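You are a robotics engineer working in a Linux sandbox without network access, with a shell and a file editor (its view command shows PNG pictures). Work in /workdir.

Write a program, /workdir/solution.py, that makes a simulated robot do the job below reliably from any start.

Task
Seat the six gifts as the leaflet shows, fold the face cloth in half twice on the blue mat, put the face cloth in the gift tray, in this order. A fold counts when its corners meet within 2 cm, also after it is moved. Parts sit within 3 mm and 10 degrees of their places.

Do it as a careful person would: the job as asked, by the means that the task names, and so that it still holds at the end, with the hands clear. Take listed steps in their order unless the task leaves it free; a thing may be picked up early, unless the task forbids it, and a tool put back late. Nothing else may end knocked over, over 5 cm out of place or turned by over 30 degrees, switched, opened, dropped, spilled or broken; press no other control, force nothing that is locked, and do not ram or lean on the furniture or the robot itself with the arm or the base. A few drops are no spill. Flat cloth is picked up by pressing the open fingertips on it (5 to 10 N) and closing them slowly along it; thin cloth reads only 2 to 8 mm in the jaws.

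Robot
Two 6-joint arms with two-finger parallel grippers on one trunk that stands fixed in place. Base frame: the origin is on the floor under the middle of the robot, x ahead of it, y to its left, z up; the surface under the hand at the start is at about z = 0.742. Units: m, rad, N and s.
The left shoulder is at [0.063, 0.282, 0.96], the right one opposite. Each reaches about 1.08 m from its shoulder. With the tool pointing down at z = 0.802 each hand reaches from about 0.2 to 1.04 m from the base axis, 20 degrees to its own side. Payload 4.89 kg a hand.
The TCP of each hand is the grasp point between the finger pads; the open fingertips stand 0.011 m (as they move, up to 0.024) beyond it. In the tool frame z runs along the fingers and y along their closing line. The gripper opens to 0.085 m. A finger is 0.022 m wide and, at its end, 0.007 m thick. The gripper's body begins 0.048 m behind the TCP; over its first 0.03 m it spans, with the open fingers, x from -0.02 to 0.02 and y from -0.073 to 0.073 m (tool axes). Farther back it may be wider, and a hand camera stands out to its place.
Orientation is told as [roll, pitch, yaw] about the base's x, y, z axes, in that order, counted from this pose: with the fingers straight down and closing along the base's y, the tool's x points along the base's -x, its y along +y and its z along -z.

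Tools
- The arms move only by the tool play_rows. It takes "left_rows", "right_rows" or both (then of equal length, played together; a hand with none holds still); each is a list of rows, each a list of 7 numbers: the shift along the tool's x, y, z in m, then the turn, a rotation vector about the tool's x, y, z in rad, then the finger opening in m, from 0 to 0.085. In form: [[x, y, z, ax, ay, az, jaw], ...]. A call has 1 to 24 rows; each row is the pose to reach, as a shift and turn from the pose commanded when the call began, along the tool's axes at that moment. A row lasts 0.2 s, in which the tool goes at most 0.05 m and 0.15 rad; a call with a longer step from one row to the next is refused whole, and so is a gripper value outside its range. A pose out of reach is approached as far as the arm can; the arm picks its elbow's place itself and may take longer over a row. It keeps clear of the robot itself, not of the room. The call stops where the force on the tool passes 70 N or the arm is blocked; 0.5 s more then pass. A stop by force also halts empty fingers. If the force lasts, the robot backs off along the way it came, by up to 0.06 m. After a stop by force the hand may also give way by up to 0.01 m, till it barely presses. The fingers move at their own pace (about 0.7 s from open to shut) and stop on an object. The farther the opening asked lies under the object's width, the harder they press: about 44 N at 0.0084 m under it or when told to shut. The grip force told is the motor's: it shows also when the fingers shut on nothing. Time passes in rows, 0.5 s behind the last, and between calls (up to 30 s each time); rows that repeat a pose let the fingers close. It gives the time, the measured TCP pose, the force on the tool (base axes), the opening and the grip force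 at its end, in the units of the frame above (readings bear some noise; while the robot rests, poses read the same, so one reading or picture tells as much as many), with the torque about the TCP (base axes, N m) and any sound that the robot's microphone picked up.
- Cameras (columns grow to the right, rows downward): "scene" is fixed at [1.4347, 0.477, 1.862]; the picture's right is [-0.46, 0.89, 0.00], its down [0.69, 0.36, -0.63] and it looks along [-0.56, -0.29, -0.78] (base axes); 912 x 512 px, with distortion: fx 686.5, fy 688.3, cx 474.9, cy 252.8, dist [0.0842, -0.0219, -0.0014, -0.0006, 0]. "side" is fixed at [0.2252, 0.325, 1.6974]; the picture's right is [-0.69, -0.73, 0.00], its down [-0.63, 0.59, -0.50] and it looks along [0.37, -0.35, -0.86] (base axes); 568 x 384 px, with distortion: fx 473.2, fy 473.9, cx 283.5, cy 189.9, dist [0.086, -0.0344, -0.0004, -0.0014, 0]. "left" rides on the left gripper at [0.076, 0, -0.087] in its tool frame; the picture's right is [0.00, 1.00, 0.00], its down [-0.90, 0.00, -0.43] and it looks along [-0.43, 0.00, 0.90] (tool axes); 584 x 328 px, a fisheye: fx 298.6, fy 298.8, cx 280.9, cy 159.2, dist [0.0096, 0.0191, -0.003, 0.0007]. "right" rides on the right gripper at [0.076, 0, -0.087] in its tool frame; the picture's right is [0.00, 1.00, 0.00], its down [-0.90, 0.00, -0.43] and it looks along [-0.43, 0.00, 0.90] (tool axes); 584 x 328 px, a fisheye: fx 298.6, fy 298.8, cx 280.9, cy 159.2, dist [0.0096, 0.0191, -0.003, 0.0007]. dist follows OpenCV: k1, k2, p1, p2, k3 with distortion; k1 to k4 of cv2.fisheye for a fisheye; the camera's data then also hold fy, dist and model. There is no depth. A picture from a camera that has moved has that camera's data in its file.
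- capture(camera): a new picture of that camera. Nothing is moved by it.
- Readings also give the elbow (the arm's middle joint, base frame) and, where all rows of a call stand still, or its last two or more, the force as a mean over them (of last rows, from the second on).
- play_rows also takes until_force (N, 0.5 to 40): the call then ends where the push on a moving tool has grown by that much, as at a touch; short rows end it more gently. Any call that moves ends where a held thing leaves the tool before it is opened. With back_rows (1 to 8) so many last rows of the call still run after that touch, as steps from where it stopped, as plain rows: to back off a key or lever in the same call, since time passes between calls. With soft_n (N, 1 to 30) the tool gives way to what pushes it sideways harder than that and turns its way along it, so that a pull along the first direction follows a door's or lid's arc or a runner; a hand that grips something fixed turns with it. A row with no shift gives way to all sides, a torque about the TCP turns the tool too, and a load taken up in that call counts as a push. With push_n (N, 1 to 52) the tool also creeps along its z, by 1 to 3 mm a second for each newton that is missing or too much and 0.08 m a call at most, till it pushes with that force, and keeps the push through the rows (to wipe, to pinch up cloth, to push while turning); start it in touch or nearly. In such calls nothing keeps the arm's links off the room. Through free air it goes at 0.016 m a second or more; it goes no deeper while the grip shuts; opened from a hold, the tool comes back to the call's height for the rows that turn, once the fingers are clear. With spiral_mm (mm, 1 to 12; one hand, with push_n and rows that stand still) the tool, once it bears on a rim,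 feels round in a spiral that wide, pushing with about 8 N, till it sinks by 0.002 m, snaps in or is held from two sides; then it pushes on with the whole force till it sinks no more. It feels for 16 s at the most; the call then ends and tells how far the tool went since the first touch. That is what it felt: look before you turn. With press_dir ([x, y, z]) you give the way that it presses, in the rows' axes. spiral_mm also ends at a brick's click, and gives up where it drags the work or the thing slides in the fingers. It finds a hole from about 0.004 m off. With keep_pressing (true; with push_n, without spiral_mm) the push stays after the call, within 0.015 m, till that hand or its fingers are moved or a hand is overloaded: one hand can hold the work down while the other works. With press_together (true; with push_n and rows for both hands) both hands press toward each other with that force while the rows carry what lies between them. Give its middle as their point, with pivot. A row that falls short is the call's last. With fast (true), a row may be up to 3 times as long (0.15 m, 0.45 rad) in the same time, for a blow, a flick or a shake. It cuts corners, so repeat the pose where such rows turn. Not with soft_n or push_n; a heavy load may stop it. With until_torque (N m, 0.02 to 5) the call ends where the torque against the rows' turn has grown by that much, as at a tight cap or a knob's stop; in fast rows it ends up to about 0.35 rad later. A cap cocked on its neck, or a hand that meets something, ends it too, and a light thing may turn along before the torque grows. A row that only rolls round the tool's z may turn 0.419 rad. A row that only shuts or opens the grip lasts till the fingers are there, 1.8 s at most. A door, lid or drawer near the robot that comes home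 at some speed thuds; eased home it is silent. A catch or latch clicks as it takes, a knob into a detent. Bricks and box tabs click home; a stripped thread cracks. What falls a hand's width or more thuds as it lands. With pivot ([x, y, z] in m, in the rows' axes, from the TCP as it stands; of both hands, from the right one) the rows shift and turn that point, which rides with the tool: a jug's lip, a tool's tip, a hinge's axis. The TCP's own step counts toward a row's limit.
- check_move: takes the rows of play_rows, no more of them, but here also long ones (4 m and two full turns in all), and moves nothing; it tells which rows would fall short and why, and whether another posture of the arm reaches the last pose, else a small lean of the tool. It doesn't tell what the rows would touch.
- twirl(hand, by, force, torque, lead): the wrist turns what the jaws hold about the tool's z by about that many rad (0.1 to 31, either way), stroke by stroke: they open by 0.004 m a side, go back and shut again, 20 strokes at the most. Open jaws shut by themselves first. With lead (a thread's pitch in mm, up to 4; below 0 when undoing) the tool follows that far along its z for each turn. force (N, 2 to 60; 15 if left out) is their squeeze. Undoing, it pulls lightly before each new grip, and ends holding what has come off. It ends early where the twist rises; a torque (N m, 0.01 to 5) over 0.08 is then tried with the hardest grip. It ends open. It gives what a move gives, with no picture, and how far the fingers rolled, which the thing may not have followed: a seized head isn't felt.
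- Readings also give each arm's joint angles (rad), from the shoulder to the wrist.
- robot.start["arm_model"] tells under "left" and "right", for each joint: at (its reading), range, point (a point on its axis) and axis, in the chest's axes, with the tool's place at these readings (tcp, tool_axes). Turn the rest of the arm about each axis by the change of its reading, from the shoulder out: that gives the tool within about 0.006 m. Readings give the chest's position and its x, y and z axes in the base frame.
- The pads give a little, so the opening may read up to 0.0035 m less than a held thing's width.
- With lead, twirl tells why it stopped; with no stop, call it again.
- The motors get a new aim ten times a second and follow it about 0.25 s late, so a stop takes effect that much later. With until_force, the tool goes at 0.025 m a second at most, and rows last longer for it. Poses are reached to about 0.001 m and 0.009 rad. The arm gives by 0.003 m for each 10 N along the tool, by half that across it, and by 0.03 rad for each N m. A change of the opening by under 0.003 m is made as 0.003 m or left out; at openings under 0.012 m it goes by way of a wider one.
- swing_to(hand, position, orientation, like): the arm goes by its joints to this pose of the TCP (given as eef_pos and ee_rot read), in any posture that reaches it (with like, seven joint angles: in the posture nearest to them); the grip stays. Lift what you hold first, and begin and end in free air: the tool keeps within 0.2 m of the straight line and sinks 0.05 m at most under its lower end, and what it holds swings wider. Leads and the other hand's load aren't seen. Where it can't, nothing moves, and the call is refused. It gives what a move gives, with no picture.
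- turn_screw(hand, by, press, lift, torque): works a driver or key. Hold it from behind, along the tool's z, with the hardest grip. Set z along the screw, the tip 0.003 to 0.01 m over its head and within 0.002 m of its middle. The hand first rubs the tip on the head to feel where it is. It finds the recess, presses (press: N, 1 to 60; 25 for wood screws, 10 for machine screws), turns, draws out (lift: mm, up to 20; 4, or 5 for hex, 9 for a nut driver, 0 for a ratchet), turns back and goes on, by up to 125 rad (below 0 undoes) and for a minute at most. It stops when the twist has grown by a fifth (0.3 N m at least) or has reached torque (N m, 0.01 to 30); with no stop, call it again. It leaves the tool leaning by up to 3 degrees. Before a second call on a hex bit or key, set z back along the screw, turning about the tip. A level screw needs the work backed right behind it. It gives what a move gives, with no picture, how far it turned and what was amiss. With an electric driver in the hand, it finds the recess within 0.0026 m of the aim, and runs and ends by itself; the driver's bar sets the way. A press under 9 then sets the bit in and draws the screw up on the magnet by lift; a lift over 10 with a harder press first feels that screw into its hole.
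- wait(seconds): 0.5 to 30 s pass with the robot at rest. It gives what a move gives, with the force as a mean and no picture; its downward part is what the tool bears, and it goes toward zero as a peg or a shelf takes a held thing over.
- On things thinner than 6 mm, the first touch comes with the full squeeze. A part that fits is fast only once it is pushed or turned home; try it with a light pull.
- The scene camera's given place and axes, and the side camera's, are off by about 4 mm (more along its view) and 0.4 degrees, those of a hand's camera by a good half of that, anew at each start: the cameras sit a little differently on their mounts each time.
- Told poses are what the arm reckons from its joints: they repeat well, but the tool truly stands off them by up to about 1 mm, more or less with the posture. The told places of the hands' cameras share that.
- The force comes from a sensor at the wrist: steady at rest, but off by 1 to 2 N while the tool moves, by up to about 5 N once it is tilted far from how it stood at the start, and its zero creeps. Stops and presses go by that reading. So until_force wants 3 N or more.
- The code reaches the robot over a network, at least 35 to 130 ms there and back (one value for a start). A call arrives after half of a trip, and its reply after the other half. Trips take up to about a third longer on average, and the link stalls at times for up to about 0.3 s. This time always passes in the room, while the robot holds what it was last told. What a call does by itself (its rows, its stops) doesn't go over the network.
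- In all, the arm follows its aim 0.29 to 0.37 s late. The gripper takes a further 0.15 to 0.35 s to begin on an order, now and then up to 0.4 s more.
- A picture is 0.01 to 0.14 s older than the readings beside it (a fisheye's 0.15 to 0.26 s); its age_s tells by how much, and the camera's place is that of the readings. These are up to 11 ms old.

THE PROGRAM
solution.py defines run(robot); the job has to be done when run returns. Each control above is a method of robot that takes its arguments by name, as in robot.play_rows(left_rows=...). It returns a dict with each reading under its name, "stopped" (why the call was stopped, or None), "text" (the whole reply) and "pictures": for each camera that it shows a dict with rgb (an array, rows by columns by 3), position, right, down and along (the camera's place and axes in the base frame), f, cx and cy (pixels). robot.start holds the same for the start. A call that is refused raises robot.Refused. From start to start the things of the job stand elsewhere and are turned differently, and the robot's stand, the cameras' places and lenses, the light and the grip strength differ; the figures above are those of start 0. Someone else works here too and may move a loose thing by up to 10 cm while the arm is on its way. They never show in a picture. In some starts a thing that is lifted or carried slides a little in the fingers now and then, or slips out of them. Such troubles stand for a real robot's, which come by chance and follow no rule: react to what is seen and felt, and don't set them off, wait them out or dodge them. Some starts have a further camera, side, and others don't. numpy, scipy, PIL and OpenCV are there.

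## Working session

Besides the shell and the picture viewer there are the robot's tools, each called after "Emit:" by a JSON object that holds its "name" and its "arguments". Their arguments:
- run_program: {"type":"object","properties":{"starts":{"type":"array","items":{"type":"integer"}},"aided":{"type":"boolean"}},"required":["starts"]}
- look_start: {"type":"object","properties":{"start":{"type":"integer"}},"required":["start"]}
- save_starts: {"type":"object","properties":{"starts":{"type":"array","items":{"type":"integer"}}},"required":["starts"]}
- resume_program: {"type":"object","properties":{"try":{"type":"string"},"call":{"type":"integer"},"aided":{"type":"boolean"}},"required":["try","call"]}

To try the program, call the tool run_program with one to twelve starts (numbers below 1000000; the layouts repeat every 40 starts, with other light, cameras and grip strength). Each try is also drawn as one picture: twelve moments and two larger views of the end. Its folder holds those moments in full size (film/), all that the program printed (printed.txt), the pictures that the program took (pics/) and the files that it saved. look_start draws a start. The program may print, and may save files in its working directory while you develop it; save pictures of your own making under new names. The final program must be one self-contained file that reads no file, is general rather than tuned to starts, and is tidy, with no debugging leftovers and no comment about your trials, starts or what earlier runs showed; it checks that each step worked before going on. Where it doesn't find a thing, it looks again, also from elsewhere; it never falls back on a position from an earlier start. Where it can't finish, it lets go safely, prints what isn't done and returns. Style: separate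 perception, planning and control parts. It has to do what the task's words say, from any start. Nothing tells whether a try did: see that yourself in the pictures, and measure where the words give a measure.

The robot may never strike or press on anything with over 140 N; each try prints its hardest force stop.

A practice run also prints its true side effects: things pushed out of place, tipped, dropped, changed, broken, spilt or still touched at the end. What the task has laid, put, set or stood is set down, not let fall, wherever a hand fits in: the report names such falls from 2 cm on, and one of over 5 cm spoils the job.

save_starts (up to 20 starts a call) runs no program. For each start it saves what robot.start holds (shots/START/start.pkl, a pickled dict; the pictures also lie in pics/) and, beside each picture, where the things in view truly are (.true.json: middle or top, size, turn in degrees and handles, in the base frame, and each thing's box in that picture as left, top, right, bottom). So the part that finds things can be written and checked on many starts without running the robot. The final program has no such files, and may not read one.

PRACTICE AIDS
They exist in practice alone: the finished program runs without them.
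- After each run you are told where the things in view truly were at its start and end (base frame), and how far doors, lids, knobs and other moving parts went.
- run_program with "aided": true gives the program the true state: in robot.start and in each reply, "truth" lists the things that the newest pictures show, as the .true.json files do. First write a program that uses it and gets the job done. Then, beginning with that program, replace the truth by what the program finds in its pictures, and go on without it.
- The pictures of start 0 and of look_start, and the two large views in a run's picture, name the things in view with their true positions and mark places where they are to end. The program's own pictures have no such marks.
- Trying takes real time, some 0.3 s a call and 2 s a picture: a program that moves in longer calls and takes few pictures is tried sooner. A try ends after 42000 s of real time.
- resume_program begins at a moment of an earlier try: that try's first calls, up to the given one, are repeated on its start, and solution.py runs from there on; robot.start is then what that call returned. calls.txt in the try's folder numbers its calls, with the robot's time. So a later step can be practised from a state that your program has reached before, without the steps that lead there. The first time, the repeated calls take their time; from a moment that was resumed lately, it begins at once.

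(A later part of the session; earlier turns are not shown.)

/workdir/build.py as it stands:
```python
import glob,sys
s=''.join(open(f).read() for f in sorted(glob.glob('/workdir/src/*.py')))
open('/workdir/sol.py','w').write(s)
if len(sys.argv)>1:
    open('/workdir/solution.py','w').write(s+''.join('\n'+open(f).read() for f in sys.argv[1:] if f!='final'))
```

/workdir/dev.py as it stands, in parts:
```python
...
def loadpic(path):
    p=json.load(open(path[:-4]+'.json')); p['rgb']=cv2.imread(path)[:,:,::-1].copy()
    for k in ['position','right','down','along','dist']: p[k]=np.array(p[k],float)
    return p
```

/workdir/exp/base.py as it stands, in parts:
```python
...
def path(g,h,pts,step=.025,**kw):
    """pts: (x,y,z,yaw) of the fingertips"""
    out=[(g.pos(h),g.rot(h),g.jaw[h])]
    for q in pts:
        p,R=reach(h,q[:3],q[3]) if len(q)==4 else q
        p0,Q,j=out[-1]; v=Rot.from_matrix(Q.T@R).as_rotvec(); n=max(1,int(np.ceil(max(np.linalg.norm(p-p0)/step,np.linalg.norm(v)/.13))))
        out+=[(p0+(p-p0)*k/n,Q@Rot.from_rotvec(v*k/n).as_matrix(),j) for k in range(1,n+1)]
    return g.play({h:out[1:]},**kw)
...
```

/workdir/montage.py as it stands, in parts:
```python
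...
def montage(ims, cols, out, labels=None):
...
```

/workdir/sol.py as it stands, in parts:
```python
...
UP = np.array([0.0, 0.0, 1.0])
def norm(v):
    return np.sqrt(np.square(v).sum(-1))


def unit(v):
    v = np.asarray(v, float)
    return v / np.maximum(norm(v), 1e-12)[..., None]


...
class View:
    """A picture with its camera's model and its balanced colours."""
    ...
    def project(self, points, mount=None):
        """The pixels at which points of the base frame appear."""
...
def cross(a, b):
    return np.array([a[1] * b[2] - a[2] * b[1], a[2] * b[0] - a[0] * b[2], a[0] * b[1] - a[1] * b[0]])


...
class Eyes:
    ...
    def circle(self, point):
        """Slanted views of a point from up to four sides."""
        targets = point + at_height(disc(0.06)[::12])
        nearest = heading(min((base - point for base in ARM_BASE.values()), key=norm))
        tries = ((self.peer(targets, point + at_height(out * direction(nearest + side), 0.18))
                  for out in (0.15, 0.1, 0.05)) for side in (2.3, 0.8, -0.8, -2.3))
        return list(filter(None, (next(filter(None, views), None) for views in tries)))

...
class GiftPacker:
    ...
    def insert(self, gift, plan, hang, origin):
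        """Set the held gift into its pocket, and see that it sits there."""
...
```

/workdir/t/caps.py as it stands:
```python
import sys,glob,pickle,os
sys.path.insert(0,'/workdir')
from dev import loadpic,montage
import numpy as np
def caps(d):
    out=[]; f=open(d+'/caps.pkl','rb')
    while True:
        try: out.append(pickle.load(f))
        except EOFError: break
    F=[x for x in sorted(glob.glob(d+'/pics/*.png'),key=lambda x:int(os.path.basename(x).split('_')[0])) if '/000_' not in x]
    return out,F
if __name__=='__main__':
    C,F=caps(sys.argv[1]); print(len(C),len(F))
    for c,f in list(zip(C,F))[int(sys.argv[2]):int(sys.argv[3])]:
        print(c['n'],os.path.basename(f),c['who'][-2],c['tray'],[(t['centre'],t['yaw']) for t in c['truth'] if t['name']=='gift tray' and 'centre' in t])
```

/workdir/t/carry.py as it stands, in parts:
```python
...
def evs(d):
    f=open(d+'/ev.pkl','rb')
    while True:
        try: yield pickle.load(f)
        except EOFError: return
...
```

```bash
cd /workdir && cat src/60_control.py
```

```text
# ======================================================================================
# Control
# ======================================================================================


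class Setback(Exception):
    """A move did not go as planned; the step has to look again and start over."""


class Slip(Setback):
    """A held thing has left the fingers."""


def persist(arms, step, tries, failure):
    """Do a step; after a setback, or a picture that makes no sense, let go and start it over."""
    last = None
    for _ in range(tries):
        try:
            return step()
        except (Setback, ValueError, IndexError, cv2.error) as setback:
            last = setback
            arms.let_go()
    raise Unfinished(f"{failure} ({last})")


class Arms:
    """Moves the two hands and keeps their latest readings."""

    def __init__(self, robot, bench):
        self.robot, self.bench, self.readings = robot, bench, robot.start
        self.openings = {hand: min(OPEN, max(0.0, self.width(hand))) for hand in HANDS}

    def width(self, hand):
        return self.readings[hand + "_width"]

    def holds(self, hand):
        return self.readings[hand + "_grip_force"] > 3 and self.width(hand) > 0.002

    def force(self, hand):
        return np.array(self.readings[hand + "_ft_force"])

    def pose(self, hand):
        roll, pitch, yaw = self.readings[hand + "_ee_rot"]
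        return Pose(np.array(self.readings[hand + "_eef_pos"]), tool_axes(yaw, pitch, roll),
                    self.openings[hand])

    def poses(self):
        return {hand: self.pose(hand) for hand in HANDS}

    def is_at(self, hand, goal):
        now = self.pose(hand)
        return norm(now.position - goal.position) < 0.012 and turn_between(now, goal) < 0.08

    def play(self, paths, **options):
        """Play one pose a row for each hand; tells whether a touch that was asked for ended it."""
        for first in range(0, len(next(iter(paths.values()))), 24):
            rows = {}
            for hand, path in paths.items():
                now = self.pose(hand)
                rows[hand + "_rows"] = [np.concatenate([
                    (pose.position - now.position) @ now.axes,
                    Rotation.from_matrix(now.axes.T @ pose.axes).as_rotvec(),
                    [np.clip(pose.opening, 0, OPEN)]]).tolist() for pose in path[first:first + 24]]
            try:
                self.readings = self.robot.play_rows(**rows, **options)
            except self.robot.Refused as refusal:
                raise Setback(f"a move was refused: {refusal}") from refusal
            self.openings.update({hand: rows[hand + "_rows"][-1][6] for hand in paths})
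            stopped = self.readings["stopped"]
            if stopped and ("spiral_mm" in options or "as was asked" in stopped):
                return True
            if stopped:
                raise (Slip if "left the tool" in stopped else Setback)(stopped)
        if "out of reach" in self.readings["text"] and not all(self.is_at(h, p[-1]) for h, p in paths.items()):
            raise Setback("a hand fell short")
        return False

    def follow(self, ways, step=0.04, turn=0.13, **options):
        """Lead the hands together along straight lines through their poses."""
        paths = {hand: [self.pose(hand)] for hand in ways}
        for goals in zip(*ways.values()):
            count, excess = 1, np.inf
            while excess > 1:
                share = np.linspace(0, 1, count + 1)
                legs = [sweep(hand, paths[hand][-1], goal, share) for hand, goal in zip(ways, goals)]
                excess = max(max(norm(a.position - b.position) / step, turn_between(a, b) / turn)
                             for leg in legs for a, b in zip(leg, leg[1:]))
                count = max(count + 1, int(count * excess))
            for hand, leg in zip(ways, legs):
                paths[hand] += leg[1:]
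        return self.play({hand: path[1:] + path[-1:] for hand, path in paths.items()}, **options)

    def move(self, hand, *way, **options):
        return self.follow({hand: way}, **options)

    def grip(self, hand, opening):
        """Open or shut the fingers and wait until they are there or hold something."""
        for _ in range(3):
            before = self.width(hand)
            self.play({hand: [self.pose(hand)._replace(opening=opening)] * 2})
            if abs(self.width(hand) - opening) < 0.002 or abs(self.width(hand) - before) < 0.0005:
                return

    def rise(self, hand, z):
        """Lift the fingertips to at least a height, drawing the arm in if it is at full stretch."""
        now = self.pose(hand)
        if tips(now)[2] < z - 0.005:
            goal = shifted(now, UP * (z - tips(now)[2]))
            lacking = max(0.0, 0.01 - posture(hand, goal).slack)
            self.move(hand, shifted(goal, lacking * unit(ARM_BASE[hand] - goal.position)))

    def travel(self, hand, goal):
        """Go to a pose through free air, sending the other arm to rest if it is in the way."""
        other = other_hand(hand)
        if self._try_route(hand, goal):
            return
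        for resting, stage in ((other, 0), (hand, 0), (other, 0), (other, 1), (other, 2)):
            if self._try_route(resting, rest_pose(resting, stage)) and self._try_route(hand, goal):
                return
        raise Setback(f"the {hand} arm has no free way")

    def clear_way(self, hand, way):
        """Send the other arm to rest if it stands near these poses or the way up from the last."""
        other = other_hand(hand)
        arms = [posture(hand, pose) for pose in (*way, shifted(way[-1], UP * HOVER))]

        def gap():
            beside = posture(other, self.pose(other))
            return min(arm_gap(arm, beside) for arm in arms)

        for stage in range(len(REST_PLACES)):
            if gap() < 0.04:
                self._try_route(other, rest_pose(other, stage))
        if gap() < 0.01:
            raise Setback(f"the {other} arm is in the way")

    def clear_view(self, hand, target):
        """Send the other arm to rest if it may hide what this hand is to look at."""
        other = other_hand(hand)
        if norm((posture(other, self.pose(other)).centres - target)[:, :2]).min() < 0.28:
            self._try_route(other, rest_pose(other))

    def _try_route(self, hand, goal):
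        other = other_hand(hand)
        beside = posture(other, self.pose(other))
        way = (arm_gap(posture(hand, goal), beside) > 0.01
               and self.bench.route(hand, self.pose(hand), goal, beside))
        if way:
            with suppress(Setback):
                self.move(hand, *way)
        return self.is_at(hand, goal)

    def let_go(self):
        """Set down whatever the hands hold, open them and lift them clear."""
        for hand in HANDS:
            for step in (self._lower, self._open, lambda h: self.rise(h, TABLE + 0.11)):
                with suppress(Setback):
                    step(hand)

    def _lower(self, hand):
        if self.holds(hand):
            now = self.pose(hand)
            self.move(hand, shifted(now, UP * min(0.0, TABLE + 0.012 - tips(now)[2])),
                      step=0.005, until_force=5)

    def _open(self, hand):
        self.grip(hand, np.clip(self.width(hand) + 0.007, 0.03, OPEN))

    def rest(self, hand):
        if norm(self.pose(hand).position - rest_pose(hand).position) > 0.02:
            self.travel(hand, rest_pose(hand))

    def withdraw(self):
        """Let go and, if it is known what stands in the way, send both hands to rest."""
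        self.let_go()
        for hand in HANDS if self.bench.mat is not None else ():
            with suppress(Setback):
                self.rest(hand)


class Eyes:
    """Takes pictures, moving a hand where that is needed, and keeps the bench up to date."""

    def __init__(self, robot, arms, bench):
        self.robot, self.arms, self.bench = robot, arms, bench
        self.fixed = [name for name in robot.start["pictures"] if name not in HANDS] or ["scene"]
        self.balances, self.mounts = {}, {}

    def view(self, camera, picture=None):
        if picture is None:
            time.sleep(0.3)  # pictures lag, so the arm has to have been still for a moment
            picture = self.robot.capture(camera=camera)["pictures"][camera]
        view = View(picture, self.balances.get(camera), self.mounts.get(camera),
                    self.arms.width(camera) if camera in HANDS else None)
        self.balances[camera] = view.balance
        return view

    def look_at(self, target, distance, hands=HANDS, yaws=ALL_YAWS, raised=0.0):
        plan = plan_look(self.bench, hands, target, distance, yaws, raised, self.arms.poses())
        if plan is None:
            return None
        try:
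            self.arms.travel(*plan)
        except Setback:
            return None
        return self.view(plan[0])

    def look_around(self):
        """Views of the mat from one place after another."""
        for camera in self.fixed:
            yield self.view(camera)
        for spot in ((0, 0), (-0.22, 0), (0.22, 0), (-0.1, 0.15), (-0.1, -0.15)):
            view = self.look_at(at_height(to_world(self.bench.mat, spot), TABLE), 0.42)
            if view:
                yield view

    def peer(self, targets, place):
        """A view of some points with a hand's camera at a place, or None."""
        plan = plan_peer(self.bench, targets, place, self.arms.poses())
        with suppress(Setback):
            if plan:
                self.arms.travel(*plan)
                return self.view(plan[0])
        return None

    def circle(self, point):
        """Slanted views of a point from up to four sides."""
        targets = point + at_height(disc(0.06)[::12])
        nearest = heading(min((base - point for base in ARM_BASE.values()), key=norm))
        tries = ((self.peer(targets, point + at_height(out * direction(nearest + side), 0.18))
                  for out in (0.15, 0.1, 0.05)) for side in (2.3, 0.8, -0.8, -2.3))
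        return list(filter(None, (next(filter(None, views), None) for views in tries)))

    def survey(self):
        """Find the mat, the leaflet, the tray, the cloth and the gifts."""
        bench = self.bench
        views = [self.view(*item) for item in self.robot.start["pictures"].items()]
        bench.mat = find_mat(views) if views else None
        if bench.mat is None:
            for hand in HANDS:
                self.arms.rise(hand, rest_pose(hand).position[2])
                views.append(self.view(hand))
                self.arms.rest(hand)
            views += [self.view(camera) for camera in self.fixed]
            bench.mat = find_mat(views)
        if bench.mat is None:
            raise Unfinished("the blue mat was not found")
        for hand in HANDS:
            self.arms.rise(hand, TABLE + LEAFLET_HEIGHT + 0.04)
        overview = self.look_at(at_height(bench.mat, TABLE), 0.46)
        views += [overview] if overview else []
        bench.leaflet_sides = (leaflet_side(views, bench.mat),)
        bench.cloth = max((cloth_cover(view, bench.mat) for view in views), key=len)
        self.find_tray(views)
        self.find_gifts(views)

    def find_tray(self, views=(), may_move=True):
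        mat, earlier = self.bench.mat, self.bench.tray if self.mounts else None
        found = [find_tray(view, mat, earlier) for view in views]
        further = (find_tray(view, mat, earlier) for view in (self.look_around() if may_move else ()))
        for score, pose in itertools.chain(sorted(found, key=lambda f: -f[0]), further):
            if score > 0.4:
                self.bench.tray = pose
                return
        raise Setback("the gift tray was not found")

    def track_tray(self, view):
        """Update the tray from a close view; tells whether it could be measured exactly."""
        bench = self.bench
        pose = measure_tray(view, bench.tray)
        if pose is None:
            score, rough = find_tray(view, bench.mat, bench.tray if self.mounts else None)
            pose = measure_tray(view, rough) if score > 0.25 else None
        if pose is not None:
            bench.tray = pose
        return pose is not None

    def view_insert(self, hands, turn, distance):
        """A view of the insert from one side, in which the tray has been measured."""
        target = at_height(to_world(self.bench.tray, box(*INSERT).mean(0)), INSERT_TOP)
        yaws = heading(target - ARM_BASE[hands[0]]) + turn + np.array([-0.3, 0.0, 0.3])
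        view = self.look_at(target, distance, hands, yaws)
        if view and not self.track_tray(view):
            self.find_tray()
            raise Setback("the tray is not where it was")
        return view

    def views_of_insert(self, hand, sides):
        views = []
        for turn, distance in sides:
            before = self.bench.tray
            view = self.view_insert([hand], turn, distance)
            if views and norm(before[:2] - self.bench.tray[:2]) > (0.004 if hand in self.mounts else 0.016):
                raise Setback("the tray has moved")
            views += [view] if view else []
        return views

    def calibrate(self, hand):
        """Find how a hand's camera sits on its mount, from views of the insert from all sides."""
        if hand in self.mounts:
            return
        views = self.views_of_insert(hand, ((0.0, 0.3), (-1.7, 0.2), (1.7, 0.2)))
        self.mounts[hand] = np.zeros(6)
        if len(views) > 1:
            shots = [shot for view in views for shot in tray_shots(view, self.bench.tray)]
            self.bench.tray, self.mounts[hand], _ = fit_edges(
                shots, self.bench.tray, (0.014, 0.006, 0.002), fit_mount=True)

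    def check_gifts(self):
        """Look at the insert from two sides and keep as seated only the gifts that show so."""
        hand = min(self.mounts or HANDS, key=lambda h: norm(ARM_BASE[h][:2] - self.bench.tray[:2]))
        views = self.views_of_insert(hand, ((-1.2, 0.2), (1.2, 0.2)))
        views += self.views_of_insert(hand, ((0.0, 0.2),)) if len(views) < 2 else []
        self.bench.seated = {gift for gift in GIFTS if sits_in(views, gift, self.bench.pocket(gift))}
        for gift in self.bench.seated:
            self.bench.loose.pop(gift, None)

    def find_gifts(self, views):
        """Note where the gifts stand, as far as these views or further ones show them."""
        chart, tray = Chart(self.bench.mat, MAT + (0.16, 0.04), 0.002), self.bench.tray
        views, further = list(views), self.look_around()
        for gift in GIFTS:
            found = [spot_gift(view, gift, chart, tray) for view in views]
            while max(score for score, _ in found) < (0.55 if gift.period else 0.72):
                views += itertools.islice(further, 1)
                if len(views) == len(found):
                    break
                found.append(spot_gift(views[-1], gift, chart, tray))
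            score, spot = max(found, key=lambda f: f[0])
            if score > 0.3:
                self.bench.loose[gift] = spot

    def likely_places(self, gift):
        """Where a gift may lie, by views of the whole mat; the likeliest place first."""
        views, chart = list(self.look_around()), Chart(self.bench.mat, MAT + (0.3, 0.2), 0.002)
        ground = self.bench.ground(chart, gift)
        untried = self.bench.leaflet_sides[0] * to_local(chart.pose, chart.points)[..., 1] < MAT[1] / 2
        for _ in range(4):
            _, lie = find_lie(views, gift, chart, ground, untried)
            yield lie.centre
            untried *= norm(chart.points - lie.centre[:2]) > 0.04

    def find_lie(self, gift, places=()):
        """How a gift lies, seen from all sides; it is looked for at the places and then all over."""
        doubtful = [(0.45, None)]
        for place in itertools.chain(places, self.likely_places(gift)):
            score, lie = self.lie_near(gift, place)
            if score > 0.4 and norm((lie.centre - place)[:2]) > 0.025:
                score, lie = self.lie_near(gift, lie.centre)
            if score > 0.52:
                return lie
            doubtful.append((score, lie))
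        _, lie = max(doubtful, key=lambda f: f[0])
        if lie is None:
            raise Setback(f"the {gift.name} was not found")
        return lie

    def lie_near(self, gift, place):
        views, chart = self.circle(place), Chart((*place[:2], 0.0), (0.18, 0.18), 0.001)
        if len(views) < 2:
            return 0.0, None
        score, lie = find_lie(views, gift, chart, self.bench.ground(chart, gift), norm(chart.points - place[:2]) < 0.06)
        partly_hidden = box_distance(self.bench.tray, TRAY, lie.centre) < -0.015
        return score + 0.11 * partly_hidden, lie

    def find_cloth(self, z=TABLE + 0.004, distance=0.48):
        """The cloth, its outline taken to be at a height, from a hand's view that shows all of it."""
        bench = self.bench
        guesses = [bench.cloth.mean(0)] if len(bench.cloth) else []
        guesses += [to_world(bench.mat, (x, 0)) for x in (0.0, 0.2, -0.2)]
        cloth = None
        for count in range(5):
            target = at_height(guesses[0], z)
            hands = sorted(HANDS, key=lambda h: (h not in self.mounts, norm(ARM_BASE[h] - target)))
            for hand in hands[::-1] if count == 3 else hands:
                self.arms.clear_view(hand, target)
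                view = self.look_at(target, distance + 0.03 * min(count, 2), [hand], raised=0.14)
                if view:
                    break
            shown = view or self.view(self.fixed[0])
            outline, whole = cloth_outline(shown, bench.mat, z)
            if outline is None:
                guesses.append(guesses.pop(0))
                continue
            bench.cloth, guesses[0] = outline[::10], outline.mean(0)
            cloth = describe_cloth(shown, outline, z)
            if whole and view:
                self.track_tray(view)
                break
        if cloth is None:
            raise Unfinished("the face cloth was not found")
        return cloth

    def find_folded(self, expected, layers):
        """The folded cloth and its corners, in the order of those expected."""
        cloth = self.find_cloth(TABLE + 0.004 * layers, 0.36)
        quad = fitted_quad(cloth.outline, expected)
        if quad is None:
            raise Setback("a fold went wrong")
        return cloth, quad

    def hems_at(self, quad, k, layers):
        """The hems at one corner of the cloth, measured from straight above."""
        corner = at_height(quad[k], TABLE + 0.005 * layers)
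        inward = bisector(quad, k)
        targets = corner + at_height(turned([(-0.015, -0.015), (0.055, 0), (0, 0.055)], inward - np.pi / 4))
        home = unit(min((base - corner for base in ARM_BASE.values()), key=norm)[:2])
        for height, aside in ((0.155, 0.0), (0.2, 0.0), (0.18, 0.04), (0.2, 0.09)):
            view = self.peer(targets, corner + at_height(aside * home, height))
            hems = view and measure_corner(view, corner, inward)
            if hems:
                return hems
        raise Setback("a corner of the face cloth could not be measured")

    def gift_near(self, view, gift, point, span=0.24):
        """The exact spot of a gift that lies near a point in a close view, or None."""
        score, spot = spot_gift(view, gift, Chart((*point[:2], 0.0), (span, span), 0.0015),
                                self.bench.tray)
        return measure_gift(view, gift, spot) if score > 0.45 else None


class GiftPacker:
    """Seats the gifts in the insert, one after the other."""

    def __init__(self, arms, eyes, bench):
        self.arms, self.eyes, self.bench = arms, eyes, bench
        self.random = np.random.default_rng(0)

    def seat_all(self):
        for _ in range(3):
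            for gift in self.unseated():
                with suppress(Unfinished):
                    persist(self.arms, partial(self.seat, gift), 8, f"the {gift.name} is not seated")
            if self.all_seated():
                return
        raise Unfinished("not every gift could be seated")

    def unseated(self):
        return [gift for gift in GIFTS if gift not in self.bench.seated]

    def all_seated(self):
        persist(self.arms, self.eyes.check_gifts, 3, "the gifts could not be checked")
        return not self.unseated()

    def seat(self, gift):
        if gift not in self.bench.loose:
            self.recover(gift)
        if gift in self.bench.seated:
            return
        for _ in range(3):
            plan, stage = self.approach(gift)
            origin = self.bench.loose[gift]
            hang = self.pick_up(gift, plan)
            if stage is None:
                self.insert(gift, plan, hang, origin)
                return
            self.put_aside(gift, plan, hang, stage)
        raise Setback(f"the {gift.name} cannot be brought to its pocket")

    def recover(self, gift):
        """Find a gift that has gone astray and, unless it is seated, stand it where a hand can take it."""
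        bench = self.bench
        for hand in HANDS:
            self.eyes.calibrate(hand)
        self.eyes.view_insert(HANDS, 0.0, 0.3)
        places = [at_height(bench.pocket(gift).pose, TRAY_RIM)]
        for _ in range(6):
            lie = self.eyes.find_lie(gift, places)
            if stands_at(gift, lie, bench.pocket(gift)):
                bench.seated.add(gift)
                return
            if ready_to_seat(bench, gift, lie, self.arms.poses()):
                bench.loose[gift] = standing_spot(lie)
                return
            plan = plan_turning(bench, gift, lie, self.arms.poses(), self.chance)
            places = [self.turn_over(gift, *plan) if plan else self.coax(gift, lie)]
        raise Setback(f"the {gift.name} could not be stood upright")

    def chance(self):
        return self.random.normal(0, 0.1)

    def turn_over(self, gift, grip, way, end, after):
        """Take a gift as it lies and set it down at a free place; gives where it is then."""
        arms, hand = self.arms, grip.hand
        arms.clear_way(hand, [grip.grasp, *way, end])
        arms.travel(hand, shifted(grip.grasp, HOVER * way_out(grip.grasp))._replace(opening=grip.opening))
        self.take(gift, hand, grip.grasp)
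        way = [pose._replace(opening=arms.openings[hand]) for pose in (*way, end)]
        arms.move(hand, *way[:-1], step=0.016, turn=0.1)
        self.lower(hand, way[-1])
        self.release(hand, 0.016)
        return after.centre

    def coax(self, gift, lie):
        """Draw a gift out into the open with the shut fingertips on its top; gives where it is then."""
        plan = plan_coaxing(self.bench, gift, lie, self.chance)
        if plan is None:
            raise Setback(f"no hand reaches the {gift.name}")
        arms, (hand, pose, shift) = self.arms, plan
        arms.clear_way(hand, [pose, shifted(pose, shift)])
        arms.travel(hand, shifted(pose, UP * HOVER))
        self.lower(hand, pose)
        arms.move(hand, shifted(arms.pose(hand), shift), step=0.002, push_n=6)
        arms.move(hand, shifted(arms.pose(hand), UP * HOVER))
        return lie.centre + shift

    def plan(self, gift):
        """A transfer to the pocket, or else to a stage from which the other hand can take over."""
        bench, now, favoured = self.bench, self.arms.poses(), self.eyes.mounts
        spot = bench.loose[gift]
        plan = plan_transfer(bench, gift, spot, bench.pocket(gift), now, favoured)
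        if plan:
            return plan, None
        stage = plan_staging(bench, gift, spot, now, favoured)
        if stage is None:
            del bench.loose[gift]
            raise Setback(f"no hand can take the {gift.name}")
        return plan_transfer(bench, gift, spot, stage, now, favoured), stage

    def approach(self, gift):
        """Hover over a gift until a close view shows it right under the hand."""
        for _ in range(4):
            plan, stage = self.plan(gift)
            self.eyes.calibrate(plan.hand)
            expected = self.bench.loose.pop(gift)
            grasp = gift_grasp(gift, expected, plan.yaw, plan.pitch)
            self.arms.travel(plan.hand, shifted(grasp, UP * HOVER)._replace(
                opening=min(OPEN, grasp.opening + plan.spread)))
            spot = self.eyes.gift_near(self.eyes.view(plan.hand), gift, expected.pose)
            if spot is None:
                raise Setback(f"the {gift.name} is not where it was")
            twist = wrap(spot.pose[2] - expected.pose[2], gift.period) if gift.period else 0.0
            spot.pose[2] = expected.pose[2] + twist
            self.bench.loose[gift] = spot
            if norm(spot.pose[:2] - expected.pose[:2]) < 0.008 and abs(twist) < 0.12:
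                return plan, stage
        raise Setback(f"the {gift.name} could not be measured")

    def take(self, gift, hand, grasp):
        """Go down from above a gift and grip it."""
        arms = self.arms
        spread = grasp._replace(opening=arms.openings[hand])
        arms.clear_way(hand, [spread])
        arms.move(hand, shifted(spread, way_out(grasp) * (0.028 + 0.02 * abs(grasp.axes[2, 0]))))
        if arms.move(hand, spread, step=0.005, until_force=8):
            if norm(arms.pose(hand).position - grasp.position) > 0.003:
                raise Setback("a finger met something")
            arms.move(hand, shifted(arms.pose(hand), UP * 0.002))
        arms.grip(hand, grasp.opening - 0.0055)
        if not arms.holds(hand) or arms.width(hand) > grasp.opening + 0.003:
            raise Setback(f"the {gift.name} is not in the fingers")

    def pick_up(self, gift, plan):
        """Grip a gift that stands upright; gives how far its foot hangs below the TCP."""
        spot = self.bench.loose.pop(gift)
        self.take(gift, plan.hand, gift_grasp(gift, spot, plan.yaw, plan.pitch))
        return self.arms.pose(plan.hand).position[2] - spot.foot

    def held_at(self, gift, plan, hang, goal):
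        """The hand's pose that has the held gift standing at a spot."""
        end = gift_grasp(gift, goal, plan.yaw + plan.turn, plan.pitch)
        return Pose(at_height(end.position, goal.foot + hang), end.axes, self.arms.openings[plan.hand])

    def carry(self, gift, plan, hang, goal):
        arms, hand, end = self.arms, plan.hand, self.held_at(gift, plan, hang, goal)
        if self.bench.margin(hand, end) < -0.005:
            raise Setback("the place is out of this hand's reach")
        way = carry_way(self.bench, gift, hand, arms.pose(hand), end, hang)
        arms.clear_way(hand, way)
        arms.move(hand, *way, step=0.016, turn=0.1)

    def lower(self, hand, end):
        """Go down until the held gift touches; gives how far above the end pose that was."""
        arms = self.arms
        above = shifted(end, UP * (arms.pose(hand).position[2] - end.position[2]))
        arms.move(hand, above, shifted(end, UP * min(0.02, above.position[2] - end.position[2])), step=0.012)
        arms.move(hand, shifted(end, -UP * 0.01), step=0.002, until_force=5)
        return arms.pose(hand).position[2] - end.position[2]

    def release(self, hand, spread=0.007):
        self.arms.grip(hand, min(OPEN, self.arms.width(hand) + spread))
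        self.arms.move(hand, shifted(self.arms.pose(hand), UP * HOVER))

    def put_aside(self, gift, plan, hang, spot):
        self.carry(gift, plan, hang, spot)
        self.lower(plan.hand, self.held_at(gift, plan, hang, spot))
        self.release(plan.hand)
        self.bench.loose[gift] = spot

    def insert(self, gift, plan, hang, origin):
        """Set the held gift into its pocket, and see that it sits there."""
        arms, hand = self.arms, plan.hand
        try:
            self.hover(gift, plan, hang)
        except Setback:
            if arms.holds(hand):
                self.put_aside(gift, plan._replace(turn=0.0), hang, origin)
                self.eyes.find_tray()
            raise
        if self.lower(hand, self.held_at(gift, plan, hang, self.bench.pocket(gift))) > 0.0065:
            arms.play({hand: [arms.pose(hand)] * 3}, push_n=7, spiral_mm=4)
        self.release(hand)
        arms.grip(hand, OPEN)
        view = self.eyes.view(hand)
        self.eyes.track_tray(view)
        if not sits_in([view], gift, self.bench.pocket(gift)):
            raise Setback(f"the {gift.name} did not go into its pocket")
        self.bench.seated.add(gift)

    def hover(self, gift, plan, hang):
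        """Carry the gift on until a close view shows its pocket right under it."""
        for _ in range(4):
            aim = self.bench.pocket(gift)
            self.carry(gift, plan, hang, aim)
            if not self.eyes.track_tray(self.eyes.view(plan.hand)):
                self.eyes.find_tray([self.eyes.view(camera) for camera in self.eyes.fixed], False)
            elif norm(self.bench.pocket(gift).pose[:2] - aim.pose[:2]) < 0.008:
                return
        raise Setback("the pocket could not be measured")
```

```bash
cd /workdir
cat t/hemall.py t/tips.py t/carry.py t/show.py; ls runs | tail; ls runs/058* | head -30; sed -n 1,140p src/20_see.py
```

```text
import sys; sys.path.insert(0,'/workdir/t')
from caps import *; from sol import *; import sol
np.set_printoptions(precision=3,suppress=True,linewidth=200)
def events(runs=('046','051','054')):
    for r in runs:
        for d in sorted(glob.glob('runs/%s_*'%r)):
            if not os.path.exists(d+'/ev.pkl'): continue
            C,F=caps(d); f=open(d+'/ev.pkl','rb')
            while True:
                try: e=pickle.load(f)
                except EOFError: break
                if e['kind']!='hems' or e['l']<2 or e['K'] is None: continue
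                c,p=[(c,p) for c,p in zip(C,F) if c['n']<=e['n']][-1]
                e['name']='%s:%d'%(d[5:8]+'_'+d[14:],e['n']); e['view']=View(loadpic(p),None,c['mount'],c['width'])
                P=e['K'][:,:2]; e['true_top']=P[2-e['k']] if e['l']==2 else P[3]
                e['S']=norm(P[2-e['k']]-P[3-3*e['k']]) if e['l']==2 else norm(P[:,None]-P).max()
                e['corner']=at_height(e['quad'][e['k']],TABLE+.005*e['l']); e['inward']=bisector(e['quad'],e['k'])
                yield e
import sys; sys.path.insert(0,'/workdir/t')
from hemall import *
def jutting(view,corner,inward):
    chart=Chart((*corner[:2],inward),(0.1,0.07),0.0004)
    pink=ndimage.binary_opening(chart.draw(view,['pink'],corner[2])['pink']>0.5,iterations=2)
    depth=ndimage.gaussian_filter1d(np.float32(np.where(pink.any(1),pink.argmax(1),pink.shape[1])),1.5)
    rows,_=find_peaks(-depth,prominence=0.0006/chart.cell)
    return chart.place(np.stack([depth[rows],rows],1)),chart,pink
if __name__=='__main__':
  ims=[];names=[]
  for e in events(('051','054','057')):
    if e['l']<5 or '345' in e['name']: continue
    v=e['view']; T,ch,pink=jutting(v,e['corner'],e['inward']); P=e['K'][:,:2]; top=e['hems'][1]
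    pile=np.vstack([T,top]); est=norm(pile[:,None]-pile).max()
    print(e['name'],'S %.0f est %.0f old %.0f'%(e['S']*1e3,est*1e3,norm(e['hems'][0]-top)*1e3),[(int(norm(P-t).argmin()),round(norm(P-t).min()*1e3)) for t in T],end=' | ')
    im=np.uint8(sample(v.rgb,v.project(at_height(ch.points,e['corner'][2])))[...,::-1]).copy()
    im[pink^ndimage.binary_erosion(pink)]=(0,0,0)
    for p,c in zip(ch.cells(P),((255,0,0),(255,255,0),(0,255,0),(0,255,255))): cv2.circle(im,tuple(np.int32(p)),3,c,-1)
    for p in ch.cells(pile): cv2.circle(im,tuple(np.int32(p)),6,(0,0,255),1)
    ims.append(im[:,60:235]); names.append(e['name'][4:])
  montage(ims,10,'v/m0.png',names)
import sys; sys.path.insert(0,'/workdir/t')
from caps import *; from sol import *
mm=lambda a:(np.array(a)*1000).round().astype(int)
def evs(d):
    f=open(d+'/ev.pkl','rb')
    while True:
        try: yield pickle.load(f)
        except EOFError: return
def uv(q):
    u,v=unit(q[0]-q[3]+q[1]-q[2]),q[0]-q[1]; s=np.sign(leftward(u)@v); return np.array([u,leftward(u)*s]).T,s
if __name__=='__main__':
  D=[]
  for d in sorted(sum([glob.glob('runs/%s_*'%r) for r in sys.argv[1:]],[])):
    for e in evs(d):
        if e['kind']=='hems' and e['l']==4: f2=e
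        if e['kind']=='END':
            (B0,s),(B1,_)=uv(f2['quad']),uv(e['quad']); P0,P1=e['K0'][:,:2],e['K1'][:,:2]
            a,b=(P0-P0[0])@B0,(P1-P1[0])@B1; q0,q=f2['quad'],e['quad']; D.append(b-a)
            ang=lambda q:round(np.degrees(np.arccos(unit(q[1]-q[0])@unit(q[3]-q[0]))))
            print(d[-3:],e['n'],'s%+d'%s,'sl%.2f'%e['slant'],'turn%4d'%np.degrees(wrap(heading(B1[:,0])-heading(B0[:,0]))),'rot%3d'%np.degrees(wrap(heading(B1[:,0])-heading(uv(e['exp'])[0][:,0]))*s),'w',e['w'],'grip',mm((e['tk'][0][:2]-P0[0])@B0),'du',mm(b-a)[1:,0],'dv',mm(b-a)[1:,1],'z',mm(e['K1'][:,2]-TABLE),'ang',ang(q0),ang(q))
  print(mm(np.mean(D,0)).T,mm(np.std(D,0)).T)
"""python t/show.py W run_start:n,n,.. ...  -> the last capture at or before each call"""
import sys; sys.path.insert(0,'/workdir/t')
from caps import *; import cv2
W=int(sys.argv[1]); ims=[];names=[]
for a in sys.argv[2:]:
    d,ns=a.split(':'); r,s=d.split('_'); C,F=caps('runs/%s_start%s'%(r,s))
    for n in map(int,ns.split(',')):
        c,f=[(c,f) for c,f in zip(C,F) if c['n']<=n][-1]; ims.append(cv2.resize(cv2.imread(f),(W,W*328//584),interpolation=cv2.INTER_AREA)); names.append('%s:%d'%(s,c['n']))
montage(ims,min(len(ims),1760//W),'v/m0.png',names)
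057_start409
057_start410
057_start411
057_start412
058_start414
058_start415
058_start417
058_start419
058_start420
058_start421
runs/058_start414:
calls.txt
caps.pkl
ev.pkl
film
film.png
log.txt
pics
printed.txt
solution.py
state119.pkl
state131.pkl
state147.pkl
state163.pkl
state179.pkl
state195.pkl
state214.pkl
state242.pkl
state265.pkl
state321.pkl
state335.pkl
state355.pkl
state371.pkl
state387.pkl
state403.pkl
state422.pkl
state447.pkl
state470.pkl
state526.pkl
state540.pkl
# ======================================================================================
# Perception
# ======================================================================================

# Chroma is (log red/green, log blue/green). Pictures are balanced so that the mat has this one.
MAT_CHROMA = np.array([-0.23, 0.19])

# Each colour: hue and its tolerance in degrees, least and most saturation, least and most
# log brightness over the mat's.
COLOURS = {
    "mat": (140, 25, 0.16, 0.45, -0.9, 0.4),
    "purple": (62, 22, 0.22, 0.9, -1.0, 1.0),
    "cream": (290, 45, 0.07, 0.35, -0.1, 2.0),
    "pink": (12, 24, 0.17, 0.75, -1.0, 2.0),
    "white": (0, 180, -1.0, 0.18, -0.1, 2.0),
    "silver": (0, 180, -1.0, 0.18, -0.3, 2.0),
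    "green": (218, 28, 0.2, 3.0, -0.8, 2.0),
    "red": (4, 22, 0.5, 3.0, -1.0, 2.0),
    "yellow": (285, 25, 0.3, 3.0, -1.0, 2.0),
    "azure": (155, 18, 0.46, 3.0, -0.8, 2.0),
    "navy": (113, 25, 0.14, 3.0, -1.8, 0.6),
    "mint": (228, 28, 0.09, 0.36, -0.5, 2.0),
    "deep green": (222, 28, 0.36, 3.0, -1.5, 2.0),
    "metal": (0, 180, -1.0, 3.0, -3.0, 0.35),
}

# Mixes of red, green and blue that are higher on a colour than on what may lie around it.
CONTRASTS = {
    "purple": (0, -1, 1), "silver": (0, 1, -1), "white": (0.25, 0, 0.25), "green": (-0.5, 1, -0.5),
    "red": (0.5, -0.5, 0), "yellow": (0.25, 0.25, -0.5), "azure": (-0.7, 0.2, 0.5),
    "cream": (0.6, 0, -0.25),
}


class View:
    """A picture with its camera's model and its balanced colours."""

    def __init__(self, picture, balance=None, mount=None, opening=None):
        self.picture = picture
        self.origin = np.array(picture["position"], float)
        self.axes = np.array([picture[k] for k in ("right", "down", "along")], float)
        self.mount = np.zeros(6) if mount is None else mount
        self.rgb = np.asarray(picture["rgb"], np.float32)
        logs = np.log(cv2.GaussianBlur(self.rgb, (0, 0), 0.7) + 4)
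        tone = np.dstack([logs[..., 0] - logs[..., 1], logs[..., 2] - logs[..., 1], logs.mean(-1)])
        self.balance = self._balance(tone, balance)
        self.tone = (tone - self.balance).astype(np.float32)
        self.clear = np.ones(tone.shape[:2], np.float32)
        if opening is not None:
            self._hide_fingers(opening)
        self._masks = {}

    @staticmethod
    def _cast(pixels):
        """The balance with which most of a picture is grey and, if it shows, much of it is the mat."""
        bins = np.arange(-1, 1, 0.02)
        grey, mat = (ndimage.gaussian_filter(np.histogram2d(*(pixels[:, :2] - chroma).T, bins)[0], 2)
                     for chroma in (0, MAT_CHROMA))
        cell = np.unravel_index(np.argmax(grey * (mat + 0.002 * mat.max())), grey.shape)
        return np.array([*bins[list(cell)] + 0.01, 4.65])

    def _balance(self, tone, earlier):
        pixels = tone[::3, ::3].reshape(-1, 3)
        guess = self._cast(pixels) if earlier is None else earlier
        centre = guess[:2] + MAT_CHROMA
        for radius in (0.13, 0.1, 0.08):
            near = pixels[norm(pixels[:, :2] - centre[:2]) < radius]
            if len(near) < 0.02 * len(pixels):
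                return guess
            centre = np.median(near, 0)
        return centre - [*MAT_CHROMA, 0.0]

    def _hide_fingers(self, opening):
        tool = self.axes.T @ CAMERA_AXES
        half, tip = opening / 2, finger_reach(opening)
        pad = [(x, y, z) for x in (-0.0125, 0.013) for y, z in (
            (half - 0.001, tip + 0.002), (half + 0.01, tip + 0.002), (half + 0.016, -0.02),
            (half - 0.001, -0.02))]
        link = [(x, y, z) for x in (-0.014, 0.016) for y, z in (
            (half, tip - 0.04), (half + 0.022, tip - 0.04), (0.072, -0.06), (0.012, -0.06))]
        for part, side in itertools.product((pad, link), (1, -1)):
            corners = self.origin + (np.array(part) * [1, side, 1] - CAMERA_PLACE) @ tool.T
            hull = cv2.convexHull(self.project(corners).astype(np.int32))
            cv2.fillConvexPoly(self.clear, hull, 0.0)

    def project(self, points, mount=None):
        """The pixels at which points of the base frame appear."""
        mount = self.mount if mount is None else mount
        seen = (np.asarray(points, float) - self.origin) @ self.axes.T - mount[:3]
        x, y, z = np.moveaxis(seen + np.cross(seen, mount[3:]), -1, 0)
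        lens = self.picture
        k = list(lens.get("dist", ())) + [0.0] * 5
        if lens.get("model") == "fisheye":
            off_axis = np.maximum(np.hypot(x, y), 1e-9)
            angle = np.minimum(np.arctan2(off_axis, z), 1.6)
            t = angle ** 2
            scale = angle * (1 + t * (k[0] + t * (k[1] + t * (k[2] + t * k[3])))) / off_axis
            u, v = x * scale, y * scale
        else:
            a, b = np.clip(np.stack([x, y]) / np.maximum(z, 1e-3), -3, 3)
            t = np.minimum(a * a + b * b, 2.0)
            scale = 1 + t * (k[0] + t * (k[1] + t * k[4]))
            u = a * scale + 2 * k[2] * a * b + k[3] * (t + 2 * a * a)
            v = b * scale + 2 * k[3] * a * b + k[2] * (t + 2 * b * b)
        return np.stack([lens["f"] * u + lens["cx"], lens.get("fy", lens["f"]) * v + lens["cy"]], -1)

    def mask(self, colour):
        """Where the picture has this colour; "seen" is all that the fingers leave clear."""
        if colour == "seen":
            return self.clear
        if colour not in self._masks:
            hue, spread, pale, vivid, dark, bright = COLOURS[colour]
            u, v, level = np.moveaxis(self.tone, -1, 0)
            strength = np.hypot(u, v)
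            match = ((np.abs(wrap(np.arctan2(v, u) - np.radians(hue))) <= np.radians(spread))
                     & (strength > pale) & (strength < vivid) & (level > dark) & (level < bright))
            if colour == "pink":  # in bright light its red is cut off, and only its blue tinge tells
                match |= (self.rgb[..., 0] > 243) & (self.rgb[..., 1] < 247) & (u > 0.02) & (v > 0.04)
            self._masks[colour] = self.clear * match
        return self._masks[colour]

    def shade(self):
        return np.log(self.rgb @ np.float32([0.25, 0.6, 0.15]) + 4)

    def contrast(self, colour):
        red, blue, level = self.balance
        gains = np.exp((red + blue) / 3 - level - np.array([red, 0.0, blue]))
        return self.rgb @ np.float32(gains * CONTRASTS[colour])


def sample(image, pixels):
    pixels = pixels.astype(np.float32)
    return cv2.remap(image, pixels[..., 0], pixels[..., 1], cv2.INTER_LINEAR)


class Chart:
    """A grid on a level plane, onto which pictures are drawn as if seen from straight above."""

    def __init__(self, pose, size, cell):
        self.pose, self.cell = np.asarray(pose, float), cell
```

```bash
cd /workdir && cat > t/shots.py <<'E'
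import sys; sys.path.insert(0,'/workdir/t')
from carry import *
def shots(runs=('058',),tags=('mat','tray','tray2')):
    for r in runs:
      for d in sorted(glob.glob('runs/%s_*'%r)):
        C,F=caps(d); S={}
        for e in evs(d):
            if e['kind']=='shot' and e['tag'] in tags:
                c,p=[(c,p) for c,p in zip(C,F) if c['n']<=e['n']][-1]; S[e['az'],e['el']]=View(loadpic(p),None,c['mount'],c['width']); last=e
            if e['kind']=='tell' and S:
                P=e['K'][:,:2]; yield dict(last,views=S,name='%s:%d'%(d[-3:],e['n']),S=norm(P[:,None]-P).max()); S={}
def front(v,c,size=(.07,.05),cell=.0003):
    """points on the plane through c that faces the camera"""
    n=unit(c-v.origin); r=unit(np.cross(n,UP)); dn=np.cross(n,r)
    X,Y=np.meshgrid(np.arange(-size[0]/2,size[0]/2,cell),np.arange(-size[1]/2,size[1]/2,cell))
    def cells(P):
        P=v.origin+(P-v.origin)*(norm(c-v.origin)/((P-v.origin)@n))[:,None]-c
        return np.stack([P@r+size[0]/2,P@dn+size[1]/2],1)/cell
    return c+X[...,None]*r+Y[...,None]*dn,cells
if __name__=='__main__':
    ims=[];names=[]
    for e in list(shots(tags=(sys.argv[1],)))[int(sys.argv[2]):int(sys.argv[3])]:
        for k in ((0,90),(0,62),(0,45),(-40,50),(40,50)):
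            v=e['views'].get(k)
            if v is None: ims.append(np.zeros((167,234,3),np.uint8)); names.append(''); continue
            pts,cells=front(v,e['corner']); im=np.uint8(cv2.remap(v.rgb,*np.float32(np.moveaxis(v.project(pts),-1,0)),cv2.INTER_CUBIC).clip(0,255)[...,::-1]).copy()
            for p,c in zip(cells(e['K']),((255,0,0),(255,255,0),(0,255,0),(0,255,255))): cv2.circle(im,tuple(np.int32(p)),2,c,-1)
            ims.append(im); names.append('%s S%.0f'%(e['name'],e['S']*1e3) if k[1]==90 else str(k))
    montage(ims,5,'v/m0.png',names)
E
python build.py && python t/shots.py tray 2 9
```

```text
(no output)
```

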